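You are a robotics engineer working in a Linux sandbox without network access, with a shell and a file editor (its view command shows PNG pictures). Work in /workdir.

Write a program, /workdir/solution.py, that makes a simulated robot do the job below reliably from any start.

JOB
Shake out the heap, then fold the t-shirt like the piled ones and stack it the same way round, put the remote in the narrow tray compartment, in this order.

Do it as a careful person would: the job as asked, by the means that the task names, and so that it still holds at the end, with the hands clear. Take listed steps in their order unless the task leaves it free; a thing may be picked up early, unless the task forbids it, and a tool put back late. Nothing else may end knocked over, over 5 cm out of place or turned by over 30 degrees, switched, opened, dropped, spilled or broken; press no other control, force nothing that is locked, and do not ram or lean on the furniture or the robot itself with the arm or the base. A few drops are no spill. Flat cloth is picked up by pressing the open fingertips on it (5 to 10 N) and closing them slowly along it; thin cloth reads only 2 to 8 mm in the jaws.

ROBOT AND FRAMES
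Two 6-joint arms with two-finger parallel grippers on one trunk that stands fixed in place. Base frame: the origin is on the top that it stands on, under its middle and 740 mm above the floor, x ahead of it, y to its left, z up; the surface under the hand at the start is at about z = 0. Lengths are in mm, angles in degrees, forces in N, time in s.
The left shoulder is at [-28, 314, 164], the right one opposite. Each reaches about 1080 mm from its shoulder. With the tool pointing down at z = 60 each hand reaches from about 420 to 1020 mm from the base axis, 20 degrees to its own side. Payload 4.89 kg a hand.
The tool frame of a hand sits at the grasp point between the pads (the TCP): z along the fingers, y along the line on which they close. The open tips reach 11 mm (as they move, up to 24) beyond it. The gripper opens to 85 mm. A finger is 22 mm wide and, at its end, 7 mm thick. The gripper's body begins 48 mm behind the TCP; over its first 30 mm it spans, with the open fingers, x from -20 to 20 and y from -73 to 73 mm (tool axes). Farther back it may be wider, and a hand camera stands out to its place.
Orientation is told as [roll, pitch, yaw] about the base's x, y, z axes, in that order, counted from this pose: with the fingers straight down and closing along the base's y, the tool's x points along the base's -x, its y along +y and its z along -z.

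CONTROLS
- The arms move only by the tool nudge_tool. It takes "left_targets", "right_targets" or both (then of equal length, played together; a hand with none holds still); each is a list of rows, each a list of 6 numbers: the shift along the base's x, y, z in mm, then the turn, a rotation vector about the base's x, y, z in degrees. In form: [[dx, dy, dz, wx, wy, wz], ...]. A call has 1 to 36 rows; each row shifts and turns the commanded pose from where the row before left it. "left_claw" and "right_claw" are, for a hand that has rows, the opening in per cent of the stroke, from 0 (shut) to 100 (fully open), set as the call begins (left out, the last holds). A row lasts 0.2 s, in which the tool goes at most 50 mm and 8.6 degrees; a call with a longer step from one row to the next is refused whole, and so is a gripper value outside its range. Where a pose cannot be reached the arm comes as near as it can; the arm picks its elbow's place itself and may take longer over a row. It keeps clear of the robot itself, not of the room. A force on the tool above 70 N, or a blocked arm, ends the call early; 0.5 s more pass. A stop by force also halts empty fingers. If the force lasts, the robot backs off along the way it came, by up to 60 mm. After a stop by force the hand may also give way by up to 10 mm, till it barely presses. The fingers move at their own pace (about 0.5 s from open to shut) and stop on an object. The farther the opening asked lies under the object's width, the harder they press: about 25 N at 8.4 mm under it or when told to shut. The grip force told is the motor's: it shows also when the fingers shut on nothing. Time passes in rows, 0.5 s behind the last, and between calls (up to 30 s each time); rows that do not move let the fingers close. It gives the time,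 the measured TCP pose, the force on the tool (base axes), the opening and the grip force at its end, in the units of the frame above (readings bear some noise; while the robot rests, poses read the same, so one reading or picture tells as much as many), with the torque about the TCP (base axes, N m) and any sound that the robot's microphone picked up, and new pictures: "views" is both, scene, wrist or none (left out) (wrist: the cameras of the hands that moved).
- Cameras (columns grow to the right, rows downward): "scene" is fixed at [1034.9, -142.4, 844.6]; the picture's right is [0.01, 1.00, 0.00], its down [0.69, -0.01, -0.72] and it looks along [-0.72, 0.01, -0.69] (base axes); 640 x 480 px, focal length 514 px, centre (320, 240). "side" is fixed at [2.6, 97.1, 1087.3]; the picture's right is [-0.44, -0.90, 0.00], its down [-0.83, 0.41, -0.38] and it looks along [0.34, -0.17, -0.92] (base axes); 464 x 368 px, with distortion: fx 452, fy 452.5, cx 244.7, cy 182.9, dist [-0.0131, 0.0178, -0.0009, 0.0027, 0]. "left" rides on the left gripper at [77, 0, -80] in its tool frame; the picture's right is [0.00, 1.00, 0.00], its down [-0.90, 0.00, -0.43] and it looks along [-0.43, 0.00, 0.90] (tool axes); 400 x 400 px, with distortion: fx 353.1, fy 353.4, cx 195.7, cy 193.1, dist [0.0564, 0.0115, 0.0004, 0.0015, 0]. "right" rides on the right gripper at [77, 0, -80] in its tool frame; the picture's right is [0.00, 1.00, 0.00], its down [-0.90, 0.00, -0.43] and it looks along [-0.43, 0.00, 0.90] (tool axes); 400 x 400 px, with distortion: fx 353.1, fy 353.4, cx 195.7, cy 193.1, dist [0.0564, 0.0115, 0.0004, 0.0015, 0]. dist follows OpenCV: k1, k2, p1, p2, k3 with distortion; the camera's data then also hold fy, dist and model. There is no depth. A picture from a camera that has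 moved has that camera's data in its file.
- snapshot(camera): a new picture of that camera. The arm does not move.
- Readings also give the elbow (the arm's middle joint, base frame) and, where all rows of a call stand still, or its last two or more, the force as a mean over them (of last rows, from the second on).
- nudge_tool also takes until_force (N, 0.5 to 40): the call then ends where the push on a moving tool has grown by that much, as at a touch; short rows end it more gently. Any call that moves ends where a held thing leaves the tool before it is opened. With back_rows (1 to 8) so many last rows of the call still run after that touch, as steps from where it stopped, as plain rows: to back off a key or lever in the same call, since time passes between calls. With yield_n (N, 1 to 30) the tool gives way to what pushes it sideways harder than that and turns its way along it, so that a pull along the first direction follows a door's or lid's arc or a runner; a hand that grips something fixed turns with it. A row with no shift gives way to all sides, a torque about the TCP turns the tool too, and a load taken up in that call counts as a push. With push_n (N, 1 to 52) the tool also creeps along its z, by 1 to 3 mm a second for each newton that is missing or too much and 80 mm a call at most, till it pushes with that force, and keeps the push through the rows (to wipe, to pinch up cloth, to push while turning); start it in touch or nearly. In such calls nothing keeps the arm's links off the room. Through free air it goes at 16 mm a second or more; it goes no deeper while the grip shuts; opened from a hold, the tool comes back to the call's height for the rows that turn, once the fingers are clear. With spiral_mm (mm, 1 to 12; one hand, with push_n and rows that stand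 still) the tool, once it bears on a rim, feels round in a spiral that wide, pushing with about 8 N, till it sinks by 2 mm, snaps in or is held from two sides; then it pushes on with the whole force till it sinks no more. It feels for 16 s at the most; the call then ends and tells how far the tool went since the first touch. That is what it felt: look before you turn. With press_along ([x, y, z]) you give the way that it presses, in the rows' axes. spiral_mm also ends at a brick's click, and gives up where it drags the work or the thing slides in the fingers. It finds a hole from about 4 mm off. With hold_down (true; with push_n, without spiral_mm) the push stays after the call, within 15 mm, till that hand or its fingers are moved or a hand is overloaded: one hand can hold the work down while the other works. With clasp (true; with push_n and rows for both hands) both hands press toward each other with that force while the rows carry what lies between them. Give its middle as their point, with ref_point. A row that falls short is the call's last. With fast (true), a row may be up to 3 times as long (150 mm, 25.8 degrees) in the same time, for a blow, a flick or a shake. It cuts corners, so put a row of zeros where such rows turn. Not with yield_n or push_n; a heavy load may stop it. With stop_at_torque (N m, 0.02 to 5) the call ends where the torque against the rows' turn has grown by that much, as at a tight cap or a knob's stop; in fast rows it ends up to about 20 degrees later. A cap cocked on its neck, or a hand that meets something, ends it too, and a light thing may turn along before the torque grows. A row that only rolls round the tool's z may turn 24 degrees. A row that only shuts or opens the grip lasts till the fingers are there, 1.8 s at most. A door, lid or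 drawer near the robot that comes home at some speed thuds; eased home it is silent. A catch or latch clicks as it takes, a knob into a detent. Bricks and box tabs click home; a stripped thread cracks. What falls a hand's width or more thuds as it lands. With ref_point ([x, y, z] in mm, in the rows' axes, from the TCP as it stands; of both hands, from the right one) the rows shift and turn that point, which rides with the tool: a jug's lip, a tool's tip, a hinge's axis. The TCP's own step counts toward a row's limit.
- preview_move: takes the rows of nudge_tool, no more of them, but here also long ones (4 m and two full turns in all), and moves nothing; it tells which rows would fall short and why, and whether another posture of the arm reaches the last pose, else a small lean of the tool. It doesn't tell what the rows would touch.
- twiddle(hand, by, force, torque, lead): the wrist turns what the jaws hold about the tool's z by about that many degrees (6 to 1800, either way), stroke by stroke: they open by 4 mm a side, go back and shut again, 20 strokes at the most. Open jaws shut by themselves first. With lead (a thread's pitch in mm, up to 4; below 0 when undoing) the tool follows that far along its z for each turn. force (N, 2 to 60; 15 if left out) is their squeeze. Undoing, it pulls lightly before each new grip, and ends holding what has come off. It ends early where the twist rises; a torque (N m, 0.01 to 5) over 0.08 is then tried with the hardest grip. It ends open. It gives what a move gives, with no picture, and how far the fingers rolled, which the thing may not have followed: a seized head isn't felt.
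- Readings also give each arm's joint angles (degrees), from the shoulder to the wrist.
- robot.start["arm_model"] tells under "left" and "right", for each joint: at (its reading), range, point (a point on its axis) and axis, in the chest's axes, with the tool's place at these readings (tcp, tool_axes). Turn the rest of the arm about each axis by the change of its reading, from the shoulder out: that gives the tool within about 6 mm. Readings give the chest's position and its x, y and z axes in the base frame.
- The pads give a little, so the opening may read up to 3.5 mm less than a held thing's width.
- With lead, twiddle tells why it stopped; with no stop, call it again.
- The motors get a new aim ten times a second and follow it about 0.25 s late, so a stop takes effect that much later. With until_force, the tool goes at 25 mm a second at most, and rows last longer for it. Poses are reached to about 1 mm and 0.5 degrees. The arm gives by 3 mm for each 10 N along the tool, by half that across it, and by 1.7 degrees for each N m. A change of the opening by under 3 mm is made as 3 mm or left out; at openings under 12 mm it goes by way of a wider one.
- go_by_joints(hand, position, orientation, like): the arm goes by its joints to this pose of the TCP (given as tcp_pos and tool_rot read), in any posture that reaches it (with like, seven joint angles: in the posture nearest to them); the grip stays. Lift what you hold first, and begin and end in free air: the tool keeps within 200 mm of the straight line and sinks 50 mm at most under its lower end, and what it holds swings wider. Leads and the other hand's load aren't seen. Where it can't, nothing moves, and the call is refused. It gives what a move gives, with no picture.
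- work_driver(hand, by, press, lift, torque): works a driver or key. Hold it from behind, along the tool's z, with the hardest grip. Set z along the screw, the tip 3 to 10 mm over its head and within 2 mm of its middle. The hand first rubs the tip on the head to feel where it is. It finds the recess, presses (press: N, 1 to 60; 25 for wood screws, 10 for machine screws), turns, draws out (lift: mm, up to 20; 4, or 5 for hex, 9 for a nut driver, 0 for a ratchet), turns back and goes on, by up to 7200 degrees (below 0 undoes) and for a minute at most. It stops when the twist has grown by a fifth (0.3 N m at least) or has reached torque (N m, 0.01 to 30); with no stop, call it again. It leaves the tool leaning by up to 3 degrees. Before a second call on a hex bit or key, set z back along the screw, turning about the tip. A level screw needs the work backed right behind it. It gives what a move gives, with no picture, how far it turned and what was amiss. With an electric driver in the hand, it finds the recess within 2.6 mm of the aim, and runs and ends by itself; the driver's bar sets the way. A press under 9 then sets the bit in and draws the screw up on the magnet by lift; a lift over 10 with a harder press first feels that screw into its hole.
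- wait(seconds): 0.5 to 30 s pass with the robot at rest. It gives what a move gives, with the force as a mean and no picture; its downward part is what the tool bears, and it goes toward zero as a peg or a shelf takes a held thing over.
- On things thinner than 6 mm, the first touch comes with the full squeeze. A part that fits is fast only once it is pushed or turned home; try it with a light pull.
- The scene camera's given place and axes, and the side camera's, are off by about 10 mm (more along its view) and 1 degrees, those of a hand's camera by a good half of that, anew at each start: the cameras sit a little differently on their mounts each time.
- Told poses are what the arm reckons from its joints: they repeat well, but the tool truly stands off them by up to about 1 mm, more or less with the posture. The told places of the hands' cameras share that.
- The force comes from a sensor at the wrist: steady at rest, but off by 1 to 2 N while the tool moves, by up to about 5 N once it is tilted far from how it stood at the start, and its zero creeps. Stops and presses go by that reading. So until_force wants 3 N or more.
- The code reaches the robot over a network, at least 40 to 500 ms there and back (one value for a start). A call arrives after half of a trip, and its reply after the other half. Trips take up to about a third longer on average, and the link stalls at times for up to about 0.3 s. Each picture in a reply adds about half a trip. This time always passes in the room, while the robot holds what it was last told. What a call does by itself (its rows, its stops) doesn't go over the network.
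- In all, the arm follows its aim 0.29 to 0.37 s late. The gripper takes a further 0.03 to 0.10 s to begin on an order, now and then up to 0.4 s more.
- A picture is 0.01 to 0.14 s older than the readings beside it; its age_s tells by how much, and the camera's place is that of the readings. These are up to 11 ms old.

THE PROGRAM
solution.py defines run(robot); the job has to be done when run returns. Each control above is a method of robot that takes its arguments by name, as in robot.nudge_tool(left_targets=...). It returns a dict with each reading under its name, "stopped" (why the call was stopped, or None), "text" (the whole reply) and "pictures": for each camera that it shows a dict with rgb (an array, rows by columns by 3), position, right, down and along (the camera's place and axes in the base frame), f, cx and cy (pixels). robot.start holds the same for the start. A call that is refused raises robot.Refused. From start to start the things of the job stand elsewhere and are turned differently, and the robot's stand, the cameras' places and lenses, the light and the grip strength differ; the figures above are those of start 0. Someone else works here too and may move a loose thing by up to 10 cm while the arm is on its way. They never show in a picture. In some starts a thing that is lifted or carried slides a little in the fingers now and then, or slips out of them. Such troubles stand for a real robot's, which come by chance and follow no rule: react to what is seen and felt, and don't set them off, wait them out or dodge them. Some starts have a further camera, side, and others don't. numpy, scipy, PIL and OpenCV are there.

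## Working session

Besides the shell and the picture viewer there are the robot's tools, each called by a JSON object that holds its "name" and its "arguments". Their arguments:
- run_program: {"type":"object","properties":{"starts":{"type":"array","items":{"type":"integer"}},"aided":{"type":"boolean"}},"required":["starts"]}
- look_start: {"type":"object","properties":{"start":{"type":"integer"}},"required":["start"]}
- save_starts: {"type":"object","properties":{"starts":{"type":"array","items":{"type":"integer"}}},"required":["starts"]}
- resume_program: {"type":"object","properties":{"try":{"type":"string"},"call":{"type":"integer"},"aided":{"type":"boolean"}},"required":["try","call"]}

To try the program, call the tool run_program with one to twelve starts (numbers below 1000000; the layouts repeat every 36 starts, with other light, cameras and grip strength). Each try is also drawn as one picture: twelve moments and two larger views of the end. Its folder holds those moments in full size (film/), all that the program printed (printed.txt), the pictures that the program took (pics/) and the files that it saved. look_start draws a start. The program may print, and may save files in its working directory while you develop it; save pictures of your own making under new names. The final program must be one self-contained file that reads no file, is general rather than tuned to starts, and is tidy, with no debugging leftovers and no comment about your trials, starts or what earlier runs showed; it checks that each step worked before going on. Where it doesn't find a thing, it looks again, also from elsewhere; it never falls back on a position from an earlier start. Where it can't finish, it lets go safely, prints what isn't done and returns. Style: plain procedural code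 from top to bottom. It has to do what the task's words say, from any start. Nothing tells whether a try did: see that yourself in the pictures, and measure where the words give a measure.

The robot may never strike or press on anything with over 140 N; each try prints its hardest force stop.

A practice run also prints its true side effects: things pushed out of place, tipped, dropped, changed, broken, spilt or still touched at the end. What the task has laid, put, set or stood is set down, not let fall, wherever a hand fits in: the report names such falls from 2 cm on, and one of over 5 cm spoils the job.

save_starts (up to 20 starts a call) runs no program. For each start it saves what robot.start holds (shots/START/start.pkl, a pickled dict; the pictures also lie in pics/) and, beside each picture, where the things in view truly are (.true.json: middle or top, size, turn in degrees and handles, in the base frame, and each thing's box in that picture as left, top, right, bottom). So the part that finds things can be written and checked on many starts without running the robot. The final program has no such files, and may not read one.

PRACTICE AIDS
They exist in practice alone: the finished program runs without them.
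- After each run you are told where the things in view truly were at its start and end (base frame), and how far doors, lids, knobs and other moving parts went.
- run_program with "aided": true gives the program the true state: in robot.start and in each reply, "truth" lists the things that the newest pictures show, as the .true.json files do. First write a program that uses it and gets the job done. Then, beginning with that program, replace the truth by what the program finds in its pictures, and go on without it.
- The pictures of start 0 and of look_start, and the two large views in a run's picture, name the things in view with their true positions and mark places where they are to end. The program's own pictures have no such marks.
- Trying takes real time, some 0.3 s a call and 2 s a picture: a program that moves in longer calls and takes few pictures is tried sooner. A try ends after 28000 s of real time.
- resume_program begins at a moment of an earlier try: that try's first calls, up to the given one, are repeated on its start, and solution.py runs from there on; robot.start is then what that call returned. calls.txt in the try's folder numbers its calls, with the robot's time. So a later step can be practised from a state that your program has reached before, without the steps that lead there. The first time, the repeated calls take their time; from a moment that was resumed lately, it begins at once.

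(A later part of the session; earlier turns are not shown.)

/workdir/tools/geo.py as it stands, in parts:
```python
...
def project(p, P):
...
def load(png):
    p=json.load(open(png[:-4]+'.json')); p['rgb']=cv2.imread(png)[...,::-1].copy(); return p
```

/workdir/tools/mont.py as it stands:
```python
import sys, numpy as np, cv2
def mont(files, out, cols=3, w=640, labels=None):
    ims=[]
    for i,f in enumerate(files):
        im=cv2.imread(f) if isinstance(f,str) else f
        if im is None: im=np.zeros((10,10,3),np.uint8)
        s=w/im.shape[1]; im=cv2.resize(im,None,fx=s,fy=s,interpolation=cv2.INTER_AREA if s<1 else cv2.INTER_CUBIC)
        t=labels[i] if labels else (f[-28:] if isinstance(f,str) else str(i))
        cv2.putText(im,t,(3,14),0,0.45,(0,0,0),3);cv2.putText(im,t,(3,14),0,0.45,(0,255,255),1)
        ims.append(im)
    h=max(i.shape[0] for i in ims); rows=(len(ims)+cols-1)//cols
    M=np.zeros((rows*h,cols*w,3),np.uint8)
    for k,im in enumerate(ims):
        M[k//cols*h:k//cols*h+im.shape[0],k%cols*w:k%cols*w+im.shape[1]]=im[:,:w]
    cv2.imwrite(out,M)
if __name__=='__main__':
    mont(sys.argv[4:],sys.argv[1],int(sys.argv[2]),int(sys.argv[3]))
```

{"name": "run_program", "arguments": {"starts": [0,1,3,4], "aided": true}}

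```text
start 0: the program ran to its end; ended at 46 s after 16 calls; force stops 0; side effects: show tee is still touched; picture: runs/004_start0/film.png
truly, at the start (base frame, mm): teal t-shirt middle [351.0, -204.0, 32.0], its own corners (two of the hem, then the upper outer ends) [[436.0, -189.0, 2.0], [359.0, -208.0, 1.0], [303.0, -106.0, 1.0], [408.0, -278.0, 1.0]], the middle of its top edge [261.0, -177.0, 2.0], 20% lying open; remote middle [447.0, -530.0, 13.0], turned 69.0 degrees; narrow tray compartment top [474.0, 258.0, 4.0], turned 87.0 degrees; folded t-shirt middle [305.0, 270.0, 35.0], turned 88.0 degrees; show tray middle [339.0, 265.0, 12.0], turned 87.0 degrees; folded t-shirt middle [298.0, 271.0, 14.0], turned 86.0 degrees
truly, at the end (base frame, mm): teal t-shirt middle [481.0, 118.0, 123.0], its own corners (two of the hem, then the upper outer ends) [[472.0, 177.0, 34.0], [423.0, 11.0, 9.0], [527.0, 13.0, 1.0], [480.0, 162.0, 405.0]], the middle of its top edge [543.0, 195.0, 147.0], 21% lying open; remote middle [447.0, -530.0, 13.0], turned 69.0 degrees; narrow tray compartment top [474.0, 258.0, 4.0], turned 87.0 degrees; folded t-shirt middle [305.0, 270.0, 35.0], turned 88.0 degrees
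0]
stopped: stopped in row 4 (left hand): the force on the tool changed by as much as was asked; the commanded pose now lies on the row's line, as far along as the tool got
touch | t=15.9 wall=127 | l p=[456.6, -127.3, 25.1] r=[-0.1, -0.1, -90.0] F=[-0.4, 0.1, 2.1] o=45.6 g=0 | r p=[399.7, -329.9, 109.8] r=[0.0, 0.0, 0.0] F=[-0.2, 0.5, -0.5] o=6.1 g=14
shut | t=22.2 wall=187 | l p=[456.4, -127.2, 26.9] r=[0.0, -0.1, -90.1] F=[-1.4, 0.8, 6.8] o=4.8 g=3 | r p=[399.7, -329.9, 109.8] r=[0.0, 0.0, 0.0] F=[-0.1, 0.0, -0.4] o=6.1 g=14
up2 | t=29.5 wall=253 | l p=[440.8, -187.9, 474.2] r=[0.3, -0.3, -90.1] F=[0.1, 0.1, -0.9] o=4.4 g=3 | r p=[429.5, -450.0, 300.3] r=[0.0, 0.0, 89.8] F=[0.0, -0.2, 0.1] o=69.9 g=0
   own [[435, -210, 122], [432, -190, 2], [478, -212, 1], [442, -174, 457]] neck [455.0, -149.0, 232.0] open 0.14 top 465.0 ctr [447.0, -219.0, 197.0]
trail2 | t=30.5 wall=260 | l p=[439.7, -188.7, 474.9] r=[0.4, -0.4, -90.1] F=[0.0, 0.3, -1.6] o=4.4 g=2 | r p=[429.5, -450.0, 300.3] r=[0.0, -0.1, 89.8] F=[-0.1, -0.1, -0.5] o=69.9 g=0
   own [[439, -205, 123], [429, -191, 2], [474, -209, 1], [441, -175, 458]] neck [449.0, -145.0, 234.0] open 0.14 top 466.0 ctr [447.0, -215.0, 197.0]
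stopped: stopped in row 4 (right hand): the force on the tool changed by as much as was asked; the commanded pose now lies on the row's line, as far along as the tool got
touch | t=34.6 wall=287 | l p=[441.8, -190.1, 472.8] r=[0.5, -0.5, -90.1] F=[0.1, 0.8, -6.8] o=2.5 g=25 | r p=[475.2, -193.3, 28.4] r=[-0.1, -1.0, 90.5] F=[-1.1, -0.7, 7.0] o=50.4 g=1
shut | t=40.9 wall=330 | l p=[441.8, -190.1, 472.7] r=[0.5, -0.5, -90.1] F=[0.1, 0.7, -6.7] o=2.5 g=26 | r p=[474.7, -193.4, 30.1] r=[-0.1, -0.5, 90.4] F=[-0.3, -0.4, 6.4] o=35.1 g=8
stopped: stopped in row 11 (right hand): the held thing left the tool; the commanded pose is now the measured one
diag | t=43.9 wall=355 | l p=[479.3, 114.2, 420.8] r=[0.3, -0.5, -90.1] F=[-0.3, 0.1, -0.5] o=2.5 g=25 | r p=[479.6, -453.2, 416.3] r=[-0.3, 0.0, 90.4] F=[0.0, -0.2, -0.3] o=0.0 g=20
   own [[492, 177, 40], [423, 11, 9], [525, 9, 1], [480, 122, 405]] neck [570.0, 140.0, 155.0] open 0.19 top 409.0 ctr [485.0, 103.0, 122.0]
taut | t=46.4 wall=370 | l p=[479.7, 153.9, 420.8] r=[0.3, -0.4, -90.1] F=[-0.1, -0.3, -1.1] o=2.5 g=25 | r p=[479.7, -493.1, 416.2] r=[-0.3, 0.0, 90.4] F=[0.0, 0.4, 0.1] o=0.0 g=20
   own [[472, 177, 34], [423, 11, 9], [527, 13, 1], [480, 162, 405]] neck [543.0, 195.0, 147.0] open 0.21 top 409.0 ctr [481.0, 118.0, 123.0]

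start 1: the program ran to its end; ended at 42 s after 16 calls; force stops 0; side effects: show tee is still touched; picture: runs/004_start1/film.png
truly, at the start (base frame, mm): teal t-shirt middle [353.0, -186.0, 32.0], its own corners (two of the hem, then the upper outer ends) [[268.0, -201.0, 2.0], [345.0, -182.0, 1.0], [401.0, -284.0, 1.0], [296.0, -112.0, 1.0]], the middle of its top edge [443.0, -213.0, 2.0], 20% lying open; remote middle [473.0, -537.0, 13.0], turned 67.0 degrees; narrow tray compartment top [462.0, 220.0, 4.0], turned 93.0 degrees; shop rag middle [717.0, -972.0, 221.0], its own corners [[606.0, -858.0, 221.0], [601.0, -1076.0, 221.0], [821.0, -1082.0, 221.0], [826.0, -864.0, 221.0]], 100% lying open; folded t-shirt middle [293.0, 213.0, 35.0], turned 94.0 degrees; show tray middle [328.0, 212.0, 12.0], turned 93.0 degrees; folded t-shirt middle [283.0, 208.0, 14.0], turned 92.0 degrees
truly, at the end (base frame, mm): teal t-shirt middle [481.0, 9.0, 333.0], its own corners (two of the hem, then the upper outer ends) [[485.0, -11.0, 376.0], [534.0, -22.0, 321.0], [509.0, 65.0, 215.0], [481.0, 38.0, 390.0]], the middle of its top edge [500.0, 99.0, 379.0], 13% lying open; remote middle [473.0, -537.0, 13.0], turned 67.0 degrees; narrow tray compartment top [462.0, 220.0, 4.0], turned 93.0 degrees
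-0.3, -90.0] F=[0.2, -0.6, 0.0] o=85.2 g=0 | r p=[399.8, -329.7, 109.2] r=[0.2, 0.0, 0.0] F=[-0.1, 0.7, 0.2] o=6.4 g=15
   own [[388, -240, 14], [378, -253, 33], [540, -187, 1], [365, -197, 1]] neck [396.0, -119.0, 5.0] open 0.3 top 113.0 ctr [395.0, -244.0, 32.0]
stopped: stopped in row 3 (left hand): the force on the tool changed by as much as was asked; the commanded pose now lies on the row's line, as far along as the tool got
touch | t=20.7 wall=162 | l p=[365.5, -212.2, 28.4] r=[0.1, 0.2, -90.0] F=[1.2, -1.3, 2.9] o=45.6 g=1 | r p=[399.8, -329.1, 109.7] r=[0.1, 0.0, 0.0] F=[-0.7, 1.3, -0.6] o=6.4 g=16
shut | t=23.3 wall=196 | l p=[365.6, -212.0, 31.2] r=[0.1, 0.2, -90.0] F=[1.3, -3.2, 6.8] o=10.0 g=28 | r p=[399.5, -328.8, 109.4] r=[0.1, 0.0, 0.0] F=[-0.9, 2.4, -1.2] o=6.4 g=16
up2 | t=30.6 wall=287 | l p=[440.0, -186.8, 472.4] r=[0.1, 0.2, -90.1] F=[0.0, 0.0, -1.3] o=10.0 g=28 | r p=[430.1, -450.0, 300.2] r=[-0.1, 0.2, 90.1] F=[-0.3, 0.5, -0.2] o=70.8 g=0
   own [[444, -219, 428], [491, -225, 374], [458, -138, 267], [440, -170, 443]] neck [460.0, -108.0, 432.0] open 0.13 top 483.0 ctr [439.0, -196.0, 385.0]
trail2 | t=32.2 wall=301 | l p=[425.3, -285.4, 373.6] r=[0.3, -0.3, -90.1] F=[0.1, -0.7, -0.8] o=10.0 g=27 | r p=[430.0, -450.3, 300.2] r=[-0.1, 0.2, 90.0] F=[-0.2, 0.6, 0.1] o=70.8 g=0
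   own [[430, -318, 329], [477, -328, 275], [456, -242, 169], [426, -268, 344]] neck [446.0, -207.0, 333.0] open 0.14 top 384.0 ctr [425.0, -298.0, 286.0]
touch | t=35.2 wall=323 | l p=[425.6, -285.0, 373.8] r=[0.3, -0.2, -90.1] F=[0.1, -0.5, -1.1] o=10.0 g=28 | r p=[437.6, -388.3, 226.2] r=[0.0, -0.2, 90.0] F=[-0.1, 0.5, 0.4] o=44.8 g=0
shut | t=36.9 wall=336 | l p=[425.6, -285.0, 373.8] r=[0.3, -0.2, -90.1] F=[0.1, -0.6, -1.0] o=10.0 g=28 | r p=[437.5, -388.3, 219.7] r=[0.0, -0.3, 90.0] F=[-0.2, -0.1, 1.1] o=0.0 g=16
diag | t=39.4 wall=355 | l p=[480.1, -18.5, 420.1] r=[0.2, -0.4, -90.1] F=[-0.6, -0.9, -0.9] o=10.0 g=28 | r p=[479.8, -321.2, 420.2] r=[0.0, -0.2, 90.0] F=[0.4, -0.1, 0.0] o=0.0 g=16
   own [[484, -52, 376], [531, -68, 321], [511, 21, 216], [480, -2, 390]] neck [500.0, 60.0, 380.0] open 0.14 top 430.0 ctr [479.0, -34.0, 333.0]
taut | t=42.0 wall=377 | l p=[480.3, 21.4, 420.2] r=[0.2, -0.4, -90.1] F=[-0.1, -0.5, -0.5] o=10.0 g=27 | r p=[480.1, -362.0, 420.2] r=[0.0, -0.3, 90.0] F=[-0.6, 0.6, 0.4] o=0.0 g=16
   own [[485, -11, 376], [534, -21, 320], [507, 63, 215], [481, 38, 390]] neck [500.0, 99.0, 379.0] open 0.13 top 430.0 ctr [481.0, 9.0, 333.0]

start 3: the program ran to its end; ended at 41 s after 16 calls; force stops 0; side effects: show tee is still touched; picture: runs/004_start3/film.png
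truly, at the start (base frame, mm): teal t-shirt middle [349.0, -181.0, 32.0], its own corners (two of the hem, then the upper outer ends) [[359.0, -138.0, 1.0], [378.0, -187.0, 2.0], [361.0, -294.0, 1.0], [295.0, -143.0, 1.0]], the middle of its top edge [347.0, -216.0, 43.0], 19% lying open; remote middle [411.0, -495.0, 13.0], turned 102.0 degrees; narrow tray compartment top [487.0, 232.0, 4.0], turned 86.0 degrees; show tray middle [352.0, 242.0, 12.0], turned 86.0 degrees; folded t-shirt middle [318.0, 247.0, 35.0], turned 86.0 degrees
truly, at the end (base frame, mm): teal t-shirt middle [483.0, 105.0, 198.0], its own corners (two of the hem, then the upper outer ends) [[481.0, 158.0, 403.0], [503.0, 163.0, 171.0], [513.0, 45.0, 1.0], [437.0, 145.0, 146.0]], the middle of its top edge [455.0, 125.0, 54.0], 11% lying open; remote middle [411.0, -495.0, 13.0], turned 102.0 degrees; narrow tray compartment top [487.0, 232.0, 4.0], turned 86.0 degrees; folded t-shirt middle [318.0, 247.0, 35.0], turned 86.0 degrees; show tray middle [352.0, 242.0, 12.0], turned 86.0 degrees
 -268, 1], [330, -194, 1]] neck [404.0, -334.0, 42.0] open 0.26 top 130.0 ctr [405.0, -271.0, 38.0]
stopped: stopped in row 4 (left hand): the force on the tool changed by as much as was asked; the commanded pose now lies on the row's line, as far along as the tool got
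touch | t=17.3 wall=129 | l p=[446.9, -164.4, 24.6] r=[0.1, 0.0, -89.8] F=[-0.2, -0.3, 2.0] o=45.6 g=0 | r p=[400.1, -330.0, 110.0] r=[0.0, 0.0, 0.0] F=[0.1, 0.6, -0.7] o=4.8 g=23
shut | t=19.8 wall=154 | l p=[447.0, -163.8, 26.7] r=[0.1, 0.4, -90.2] F=[-0.5, -1.2, 4.9] o=6.5 g=18 | r p=[400.1, -330.0, 110.0] r=[0.0, 0.0, 0.0] F=[0.2, 0.6, -0.9] o=4.8 g=23
up2 | t=27.5 wall=214 | l p=[440.9, -187.1, 471.9] r=[0.0, 0.1, -90.1] F=[-0.4, -0.6, -1.1] o=6.5 g=19 | r p=[430.0, -450.4, 299.0] r=[0.3, -0.2, 89.9] F=[-0.1, -0.3, -0.6] o=70.1 g=0
   own [[442, -166, 455], [462, -153, 227], [480, -277, 36], [401, -181, 197]] neck [413.0, -201.0, 107.0] open 0.12 top 478.0 ctr [444.0, -220.0, 250.0]
trail2 | t=28.6 wall=221 | l p=[440.1, -188.5, 471.4] r=[0.1, 0.0, -90.1] F=[-0.1, -0.3, -1.4] o=6.5 g=19 | r p=[430.1, -450.0, 299.0] r=[0.3, -0.2, 89.9] F=[0.0, -0.1, -0.4] o=70.1 g=0
   own [[441, -168, 455], [467, -151, 227], [477, -277, 35], [401, -179, 197]] neck [414.0, -197.0, 106.0] open 0.11 top 478.0 ctr [443.0, -221.0, 250.0]
stopped: stopped in row 4 (right hand): the force on the tool changed by as much as was asked; the commanded pose now lies on the row's line, as far along as the tool got
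touch | t=32.8 wall=253 | l p=[440.0, -188.5, 471.7] r=[0.1, 0.0, -90.0] F=[-0.2, -0.5, -1.1] o=6.5 g=18 | r p=[477.2, -262.2, 22.0] r=[-0.1, 0.2, 89.9] F=[0.3, -0.3, 1.1] o=44.9 g=0
shut | t=34.7 wall=265 | l p=[439.9, -188.5, 471.8] r=[0.1, 0.0, -90.0] F=[-0.1, -0.4, -1.2] o=6.5 g=19 | r p=[476.8, -262.1, 24.2] r=[-0.1, 0.1, 90.0] F=[-0.9, -0.5, 5.9] o=0.0 g=18
diag | t=37.7 wall=284 | l p=[479.9, 97.1, 419.7] r=[0.0, -0.2, -90.0] F=[-0.5, -0.5, -0.9] o=6.5 g=18 | r p=[479.7, -436.9, 417.8] r=[-0.2, 0.1, 89.9] F=[0.0, -0.5, -0.8] o=0.0 g=19
   own [[481, 118, 403], [501, 139, 176], [512, 16, 1], [443, 124, 149]] neck [461.0, 114.0, 56.0] open 0.11 top 426.0 ctr [485.0, 77.0, 198.0]
taut | t=40.4 wall=300 | l p=[479.8, 137.0, 419.9] r=[0.0, -0.1, -90.0] F=[-0.6, -0.7, -0.9] o=6.5 g=19 | r p=[479.6, -476.6, 417.4] r=[-0.1, 0.1, 89.9] F=[-0.2, 0.5, -0.6] o=0.0 g=18
   own [[481, 158, 403], [502, 164, 171], [513, 45, 1], [438, 145, 146]] neck [455.0, 129.0, 54.0] open 0.11 top 426.0 ctr [483.0, 106.0, 198.0]

start 4: the program ran to its end; ended at 38 s after 16 calls; force stops 1, the hardest at 70 N; side effects: show tee is still touched; picture: runs/004_start4/film.png
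truly, at the start (base frame, mm): teal t-shirt middle [355.0, -209.0, 32.0], its own corners (two of the hem, then the upper outer ends) [[345.0, -252.0, 1.0], [326.0, -203.0, 2.0], [343.0, -96.0, 1.0], [409.0, -247.0, 1.0]], the middle of its top edge [357.0, -174.0, 43.0], 19% lying open; remote middle [498.0, -492.0, 13.0], turned 104.0 degrees; narrow tray compartment top [470.0, 275.0, 4.0], turned 93.0 degrees
truly, at the end (base frame, mm): teal t-shirt middle [480.0, 47.0, 232.0], its own corners (two of the hem, then the upper outer ends) [[481.0, 94.0, 393.0], [482.0, 108.0, 396.0], [412.0, 6.0, 154.0], [528.0, 88.0, 112.0]], the middle of its top edge [502.0, 39.0, 40.0], 11% lying open; remote middle [498.0, -492.0, 13.0], turned 104.0 degrees; narrow tray compartment top [470.0, 275.0, 4.0], turned 93.0 degrees
he tool changed by as much as was asked; the commanded pose now lies on the row's line, as far along as the tool got
touch | t=16.0 wall=118 | l p=[449.1, -155.4, 27.5] r=[-0.1, 0.3, -90.3] F=[-0.1, 0.3, 2.7] o=45.6 g=1 | r p=[399.1, -329.5, 109.7] r=[0.0, -0.1, 0.0] F=[0.2, 0.3, 0.1] o=4.8 g=18
shut | t=18.6 wall=144 | l p=[449.8, -155.2, 29.1] r=[0.1, -0.1, -90.3] F=[-0.9, 0.9, 6.1] o=6.4 g=22 | r p=[399.1, -329.5, 109.7] r=[0.0, -0.1, 0.0] F=[0.0, 0.6, -0.1] o=4.8 g=18
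up2 | t=26.0 wall=209 | l p=[441.0, -186.4, 473.7] r=[0.2, -0.1, -90.3] F=[0.2, -0.1, -0.7] o=6.4 g=22 | r p=[430.3, -450.0, 299.8] r=[-0.2, 0.0, 89.9] F=[0.1, 0.1, 0.7] o=70.4 g=0
   own [[442, -161, 447], [443, -147, 449], [388, -198, 232], [498, -191, 172]] neck [476.0, -258.0, 110.0] open 0.12 top 473.0 ctr [440.0, -218.0, 295.0]
trail2 | t=27.0 wall=216 | l p=[438.3, -194.2, 468.3] r=[0.2, -0.2, -90.2] F=[0.0, 0.1, -0.3] o=6.4 g=22 | r p=[430.3, -450.0, 299.8] r=[-0.2, 0.0, 89.9] F=[0.1, 0.2, 0.5] o=70.4 g=0
   own [[439, -169, 441], [440, -155, 444], [381, -207, 228], [492, -203, 165]] neck [469.0, -268.0, 105.0] open 0.12 top 468.0 ctr [435.0, -227.0, 290.0]
stopped: stopped in row 4 (right hand): the force on the tool changed by as much as was asked; the commanded pose now lies on the row's line, as far along as the tool got
touch | t=31.4 wall=252 | l p=[438.3, -194.3, 468.3] r=[0.2, -0.2, -90.2] F=[-0.5, 0.5, -0.4] o=6.4 g=22 | r p=[491.8, -187.3, 21.9] r=[0.0, 0.0, 89.9] F=[0.2, 0.5, 0.8] o=45.1 g=0
stopped: stopped in row 1 (right hand): the force on the tool passed its limit at 70 N (the readings are from after the stop); the commanded pose is now the measured one
shut | t=32.7 wall=263 | l p=[438.3, -194.3, 468.3] r=[0.2, -0.2, -90.2] F=[0.2, 0.5, -0.4] o=6.4 g=22 | r p=[491.7, -187.5, 24.1] r=[0.1, 0.0, 89.9] F=[-0.4, 0.4, 1.5] o=0.0 g=21
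diag | t=35.6 wall=283 | l p=[480.0, 28.9, 421.0] r=[0.2, -0.3, -90.2] F=[0.2, -0.7, -0.3] o=6.4 g=22 | r p=[479.3, -369.0, 419.8] r=[-0.1, -0.1, 89.9] F=[0.4, 0.1, -0.4] o=0.0 g=22
   own [[481, 54, 394], [481, 68, 397], [414, -15, 152], [532, 70, 119]] neck [506.0, 30.0, 43.0] open 0.1 top 420.0 ctr [481.0, 18.0, 233.0]
taut | t=38.2 wall=299 | l p=[480.3, 68.5, 420.8] r=[0.2, -0.2, -90.3] F=[-0.1, -0.9, -0.7] o=6.4 g=22 | r p=[479.5, -409.0, 420.0] r=[0.0, 0.0, 89.9] F=[0.0, 0.3, 0.4] o=0.0 g=21
   own [[481, 94, 394], [482, 107, 396], [410, 11, 154], [530, 86, 113]] neck [501.0, 40.0, 41.0] open 0.11 top 420.0 ctr [479.0, 47.0, 233.0]
```

```bash
cd /workdir; head -c 1800 runs/004_start0/printed.txt; ls runs/004_start0/pics/*.png; python3 tools/mont.py viz/a.png 4 500 $(ls runs/004_start{0,3}/pics/*.png | grep -v 000_ | grep -v side| head -24)
```

```text
shut | t=6.1 wall=35 | l p=[419.9, 149.7, 300.1] r=[-0.2, 0.1, -90.0] F=[-0.7, -0.5, 0.2] o=85.1 g=0 | r p=[350.7, -203.9, 84.6] r=[0.0, 0.0, 0.0] F=[-0.1, -0.1, 0.5] o=6.1 g=15
up | t=8.6 wall=63 | l p=[420.0, 149.8, 300.1] r=[-0.2, 0.2, -90.0] F=[-0.7, -0.5, 0.2] o=85.1 g=0 | r p=[420.5, -60.3, 380.5] r=[-0.1, 0.0, 0.0] F=[-0.1, -0.3, -0.7] o=6.1 g=14
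   own [[452, -23, 191], [438, -56, 256], [320, -26, 127], [488, -10, 108]] neck [400.0, -98.0, 119.0] open 0.13 top 382.0 ctr [423.0, -57.0, 241.0]
trail | t=11.8 wall=94 | l p=[419.9, 149.6, 300.1] r=[-0.2, 0.1, -90.0] F=[-0.6, -0.7, 0.2] o=85.1 g=0 | r p=[399.5, -330.1, 109.6] r=[0.2, -0.1, 0.0] F=[0.2, 0.2, 0.0] o=6.1 g=14
   own [[428, -179, 28], [417, -260, 29], [302, -138, 2], [457, -112, 3]] neck [378.0, -184.0, 5.0] open 0.24 top 111.0 ctr [403.0, -246.0, 36.0]
stopped: stopped in row 4 (left hand): the force on the tool changed by as much as was asked; the commanded pose now lies on the row's line, as far along as the tool got
touch | t=15.9 wall=127 | l p=[456.6, -127.3, 25.1] r=[-0.1, -0.1, -90.0] F=[-0.4, 0.1, 2.1] o=45.6 g=0 | r p=[399.7, -329.9, 109.8] r=[0.0, 0.0, 0.0] F=[-0.2, 0.5, -0.5] o=6.1 g=14
shut | t=22.2 wall=187 | l p=[456.4, -127.2, 26.9] r=[0.0, -0.1, -90.1] F=[-1.4, 0.8, 6.8] o=4.8 g=3 | r p=[399.7, -329.9, 109.8] r=[0.0, 0.0, 0.0] F=[-0.1, 0.0, -0.4] o=6.1 g=14
up2 | t=29.5 wall=253 | l p=[440.8, -187.9, 474.2] r=[0.3, -0.3, -90.1] F=[0.1, 0.1, -0.9] o=4.4 g=3 | r p=[429.5, -450.0, 300.3] r=[0.0, 0.0, 89.8] F=[0.0, -0.2, 0.1] o=69.9 g=0
   own [[435, -210, 122], [432, -190, 2], [478, -212, 1], [442, -174, 457]] neck [455.0, -149.0, 232.0] open 0.14 top 465.0 ctr [447.0, -219.0, 197.0]
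trail2 | t=30.5 wall=260 | l p=[439.7, -188.7, 474.9] r=[0.4, -0.4, -90.1] F=[0.0, 0.3, -1.6] o=4.4 g=2 | r runs/004_start0/pics/000_left.png
runs/004_start0/pics/000_right.png
runs/004_start0/pics/000_scene.png
runs/004_start0/pics/000_side.png
runs/004_start0/pics/004_scene.png
runs/004_start0/pics/005_scene.png
runs/004_start0/pics/008_left.png
runs/004_start0/pics/008_scene.png
runs/004_start0/pics/010_scene.png
runs/004_start0/pics/011_scene.png
runs/004_start0/pics/014_right.png
runs/004_start0/pics/014_scene.png
runs/004_start0/pics/015_scene.png
runs/004_start0/pics/016_side.png
runs/004_start0/pics/017_scene.png
```

View /workdir/viz/a.png

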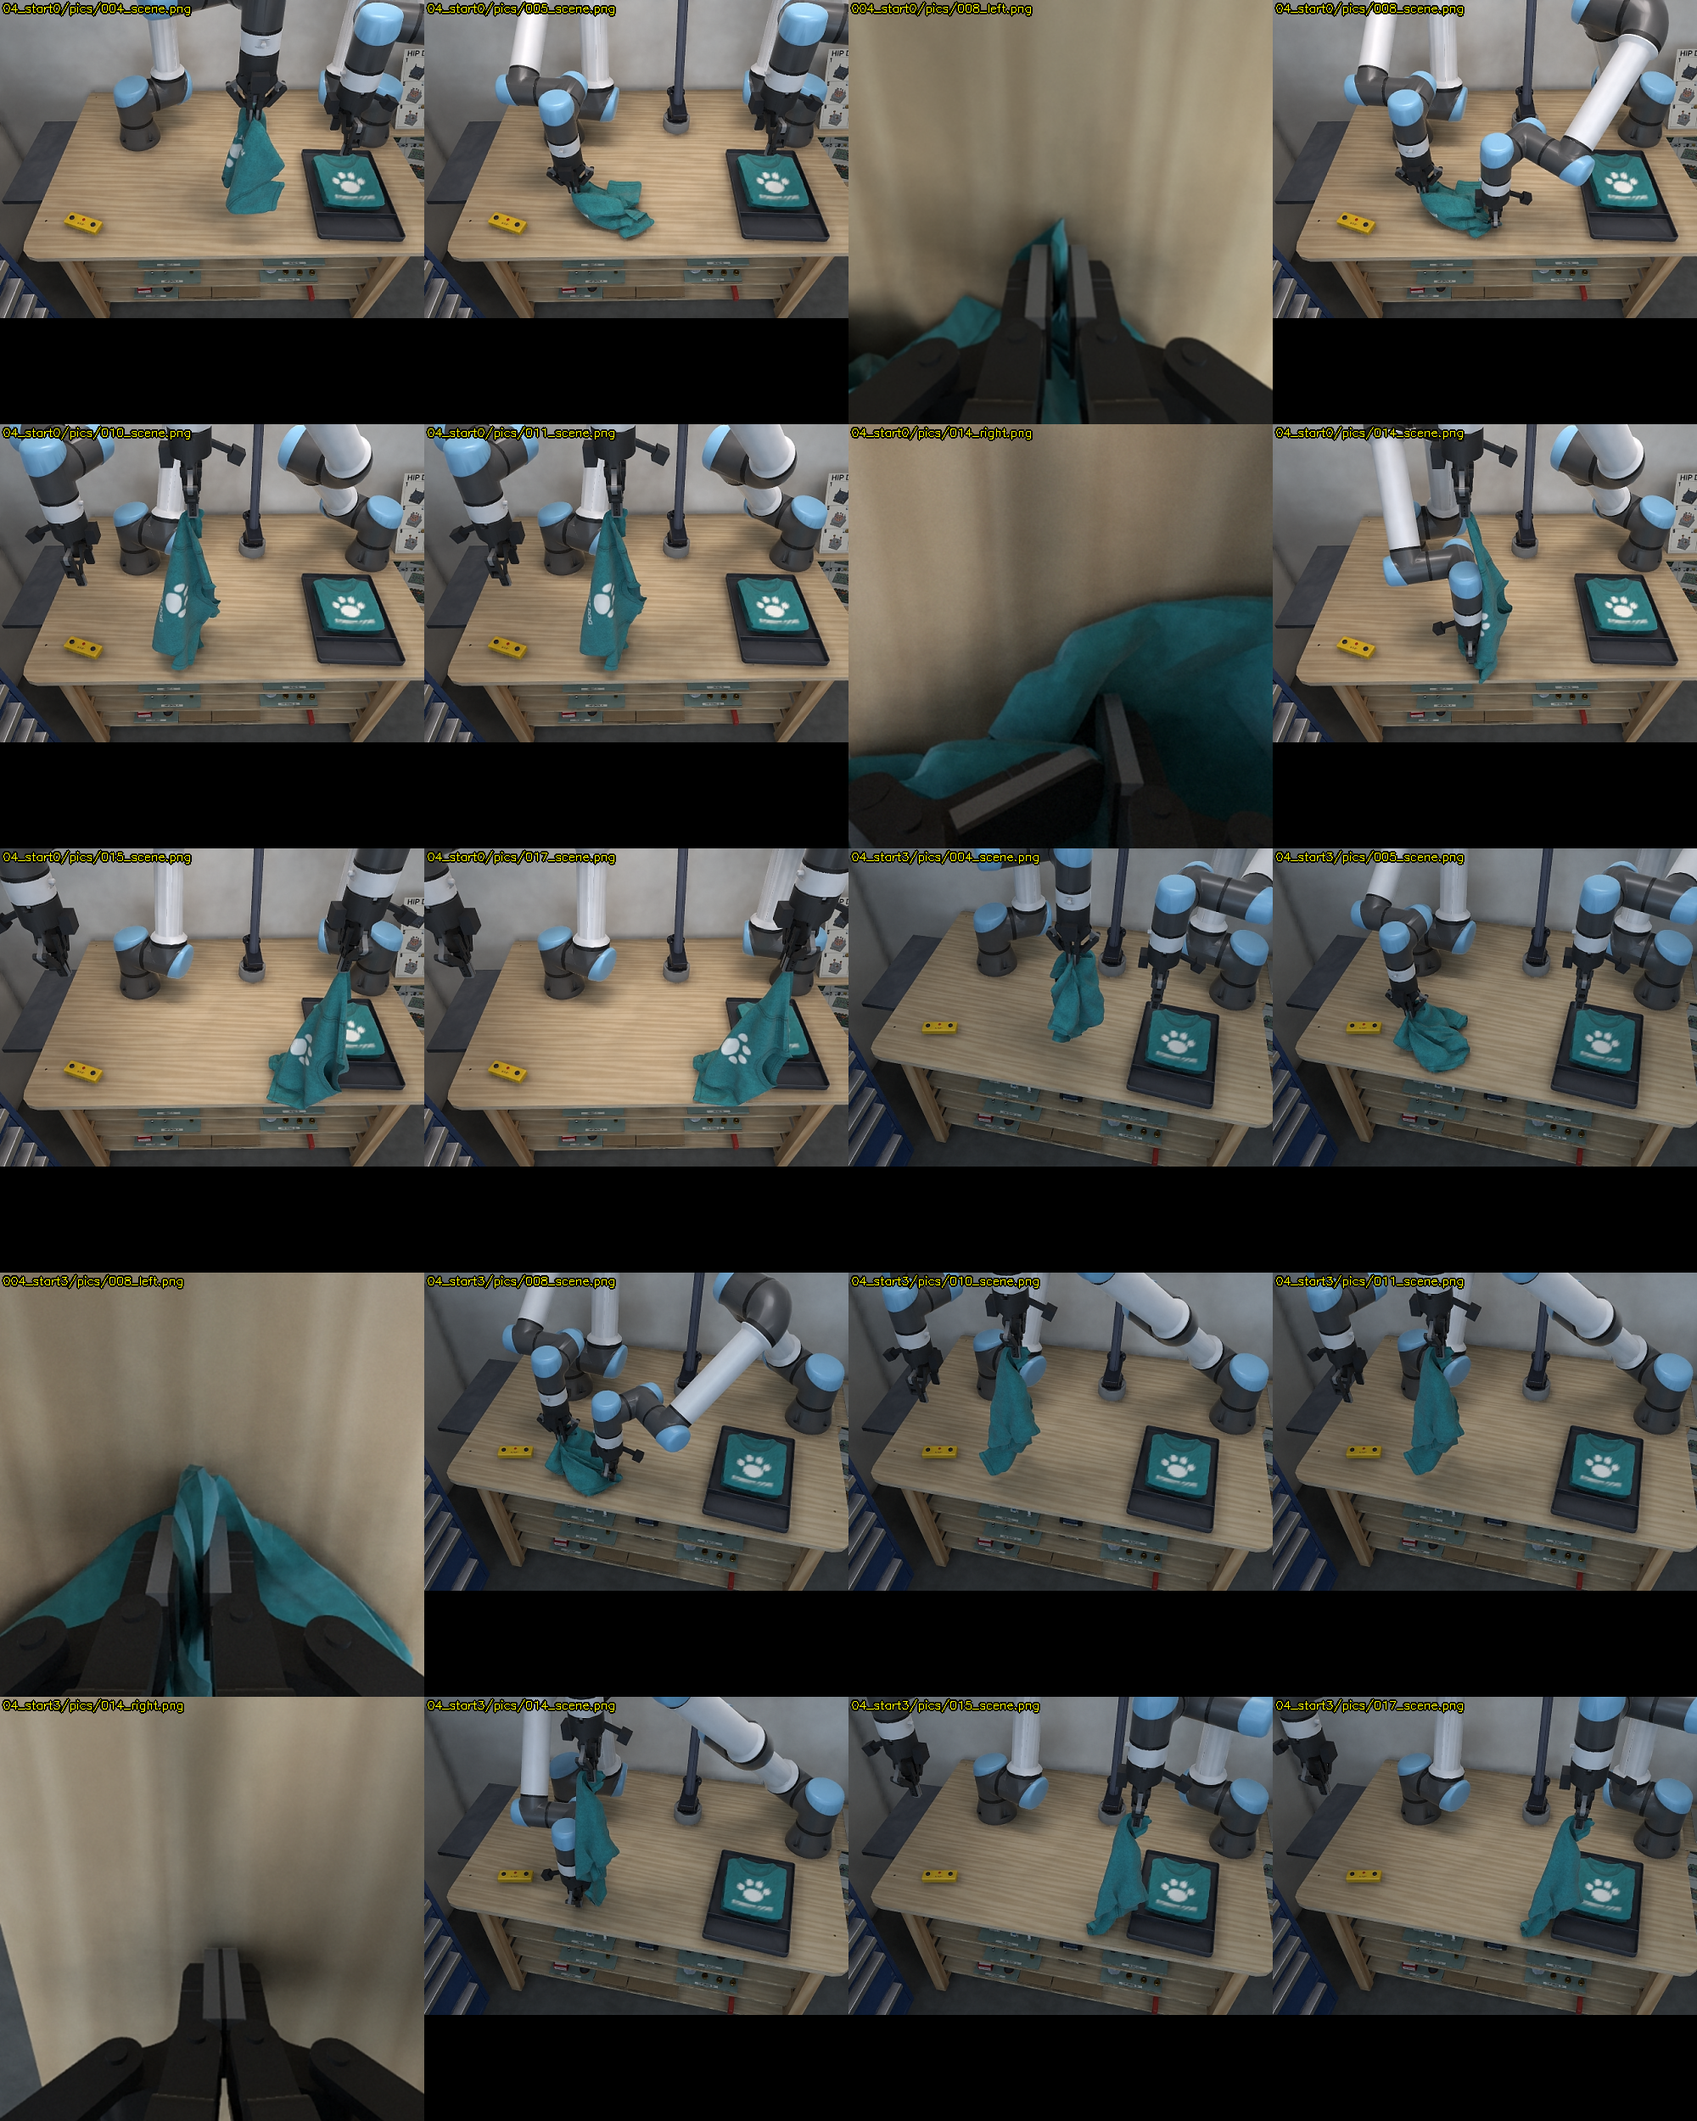

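```bash
cd /workdir; python3 - <<'E'
import sys; sys.path.insert(0,'tools')
from geo import *; from mont import mont
ims=[]
for i,c in [(8,'scene'),(20,'scene'),(1,'side'),(18,'scene'),(27,'side'),(31,'scene')]:
    p=load(f'shots/{i}/pics/000_{c}.png'); im=p['rgb'][...,::-1].copy()
    for x,col in((0,(0,0,255)),(-60,(0,255,0))):
        for z in range(0,1000,50):
            u=project(p,[x,0,z]); 
            if np.all(np.isfinite(u)): cv2.circle(im,tuple(u.astype(int)),2,col,-1)
    for x in (550,):
      for y in (-570,):
        for z in range(-200,300,50):
            u=project(p,[x,y,z]); 
            if np.all(np.isfinite(u)): cv2.circle(im,tuple(u.astype(int)),2,(255,0,255),-1)
    ims.append(im)
mont(ims,'viz/a.png',3,520)
E
```

```text
(no output)
```

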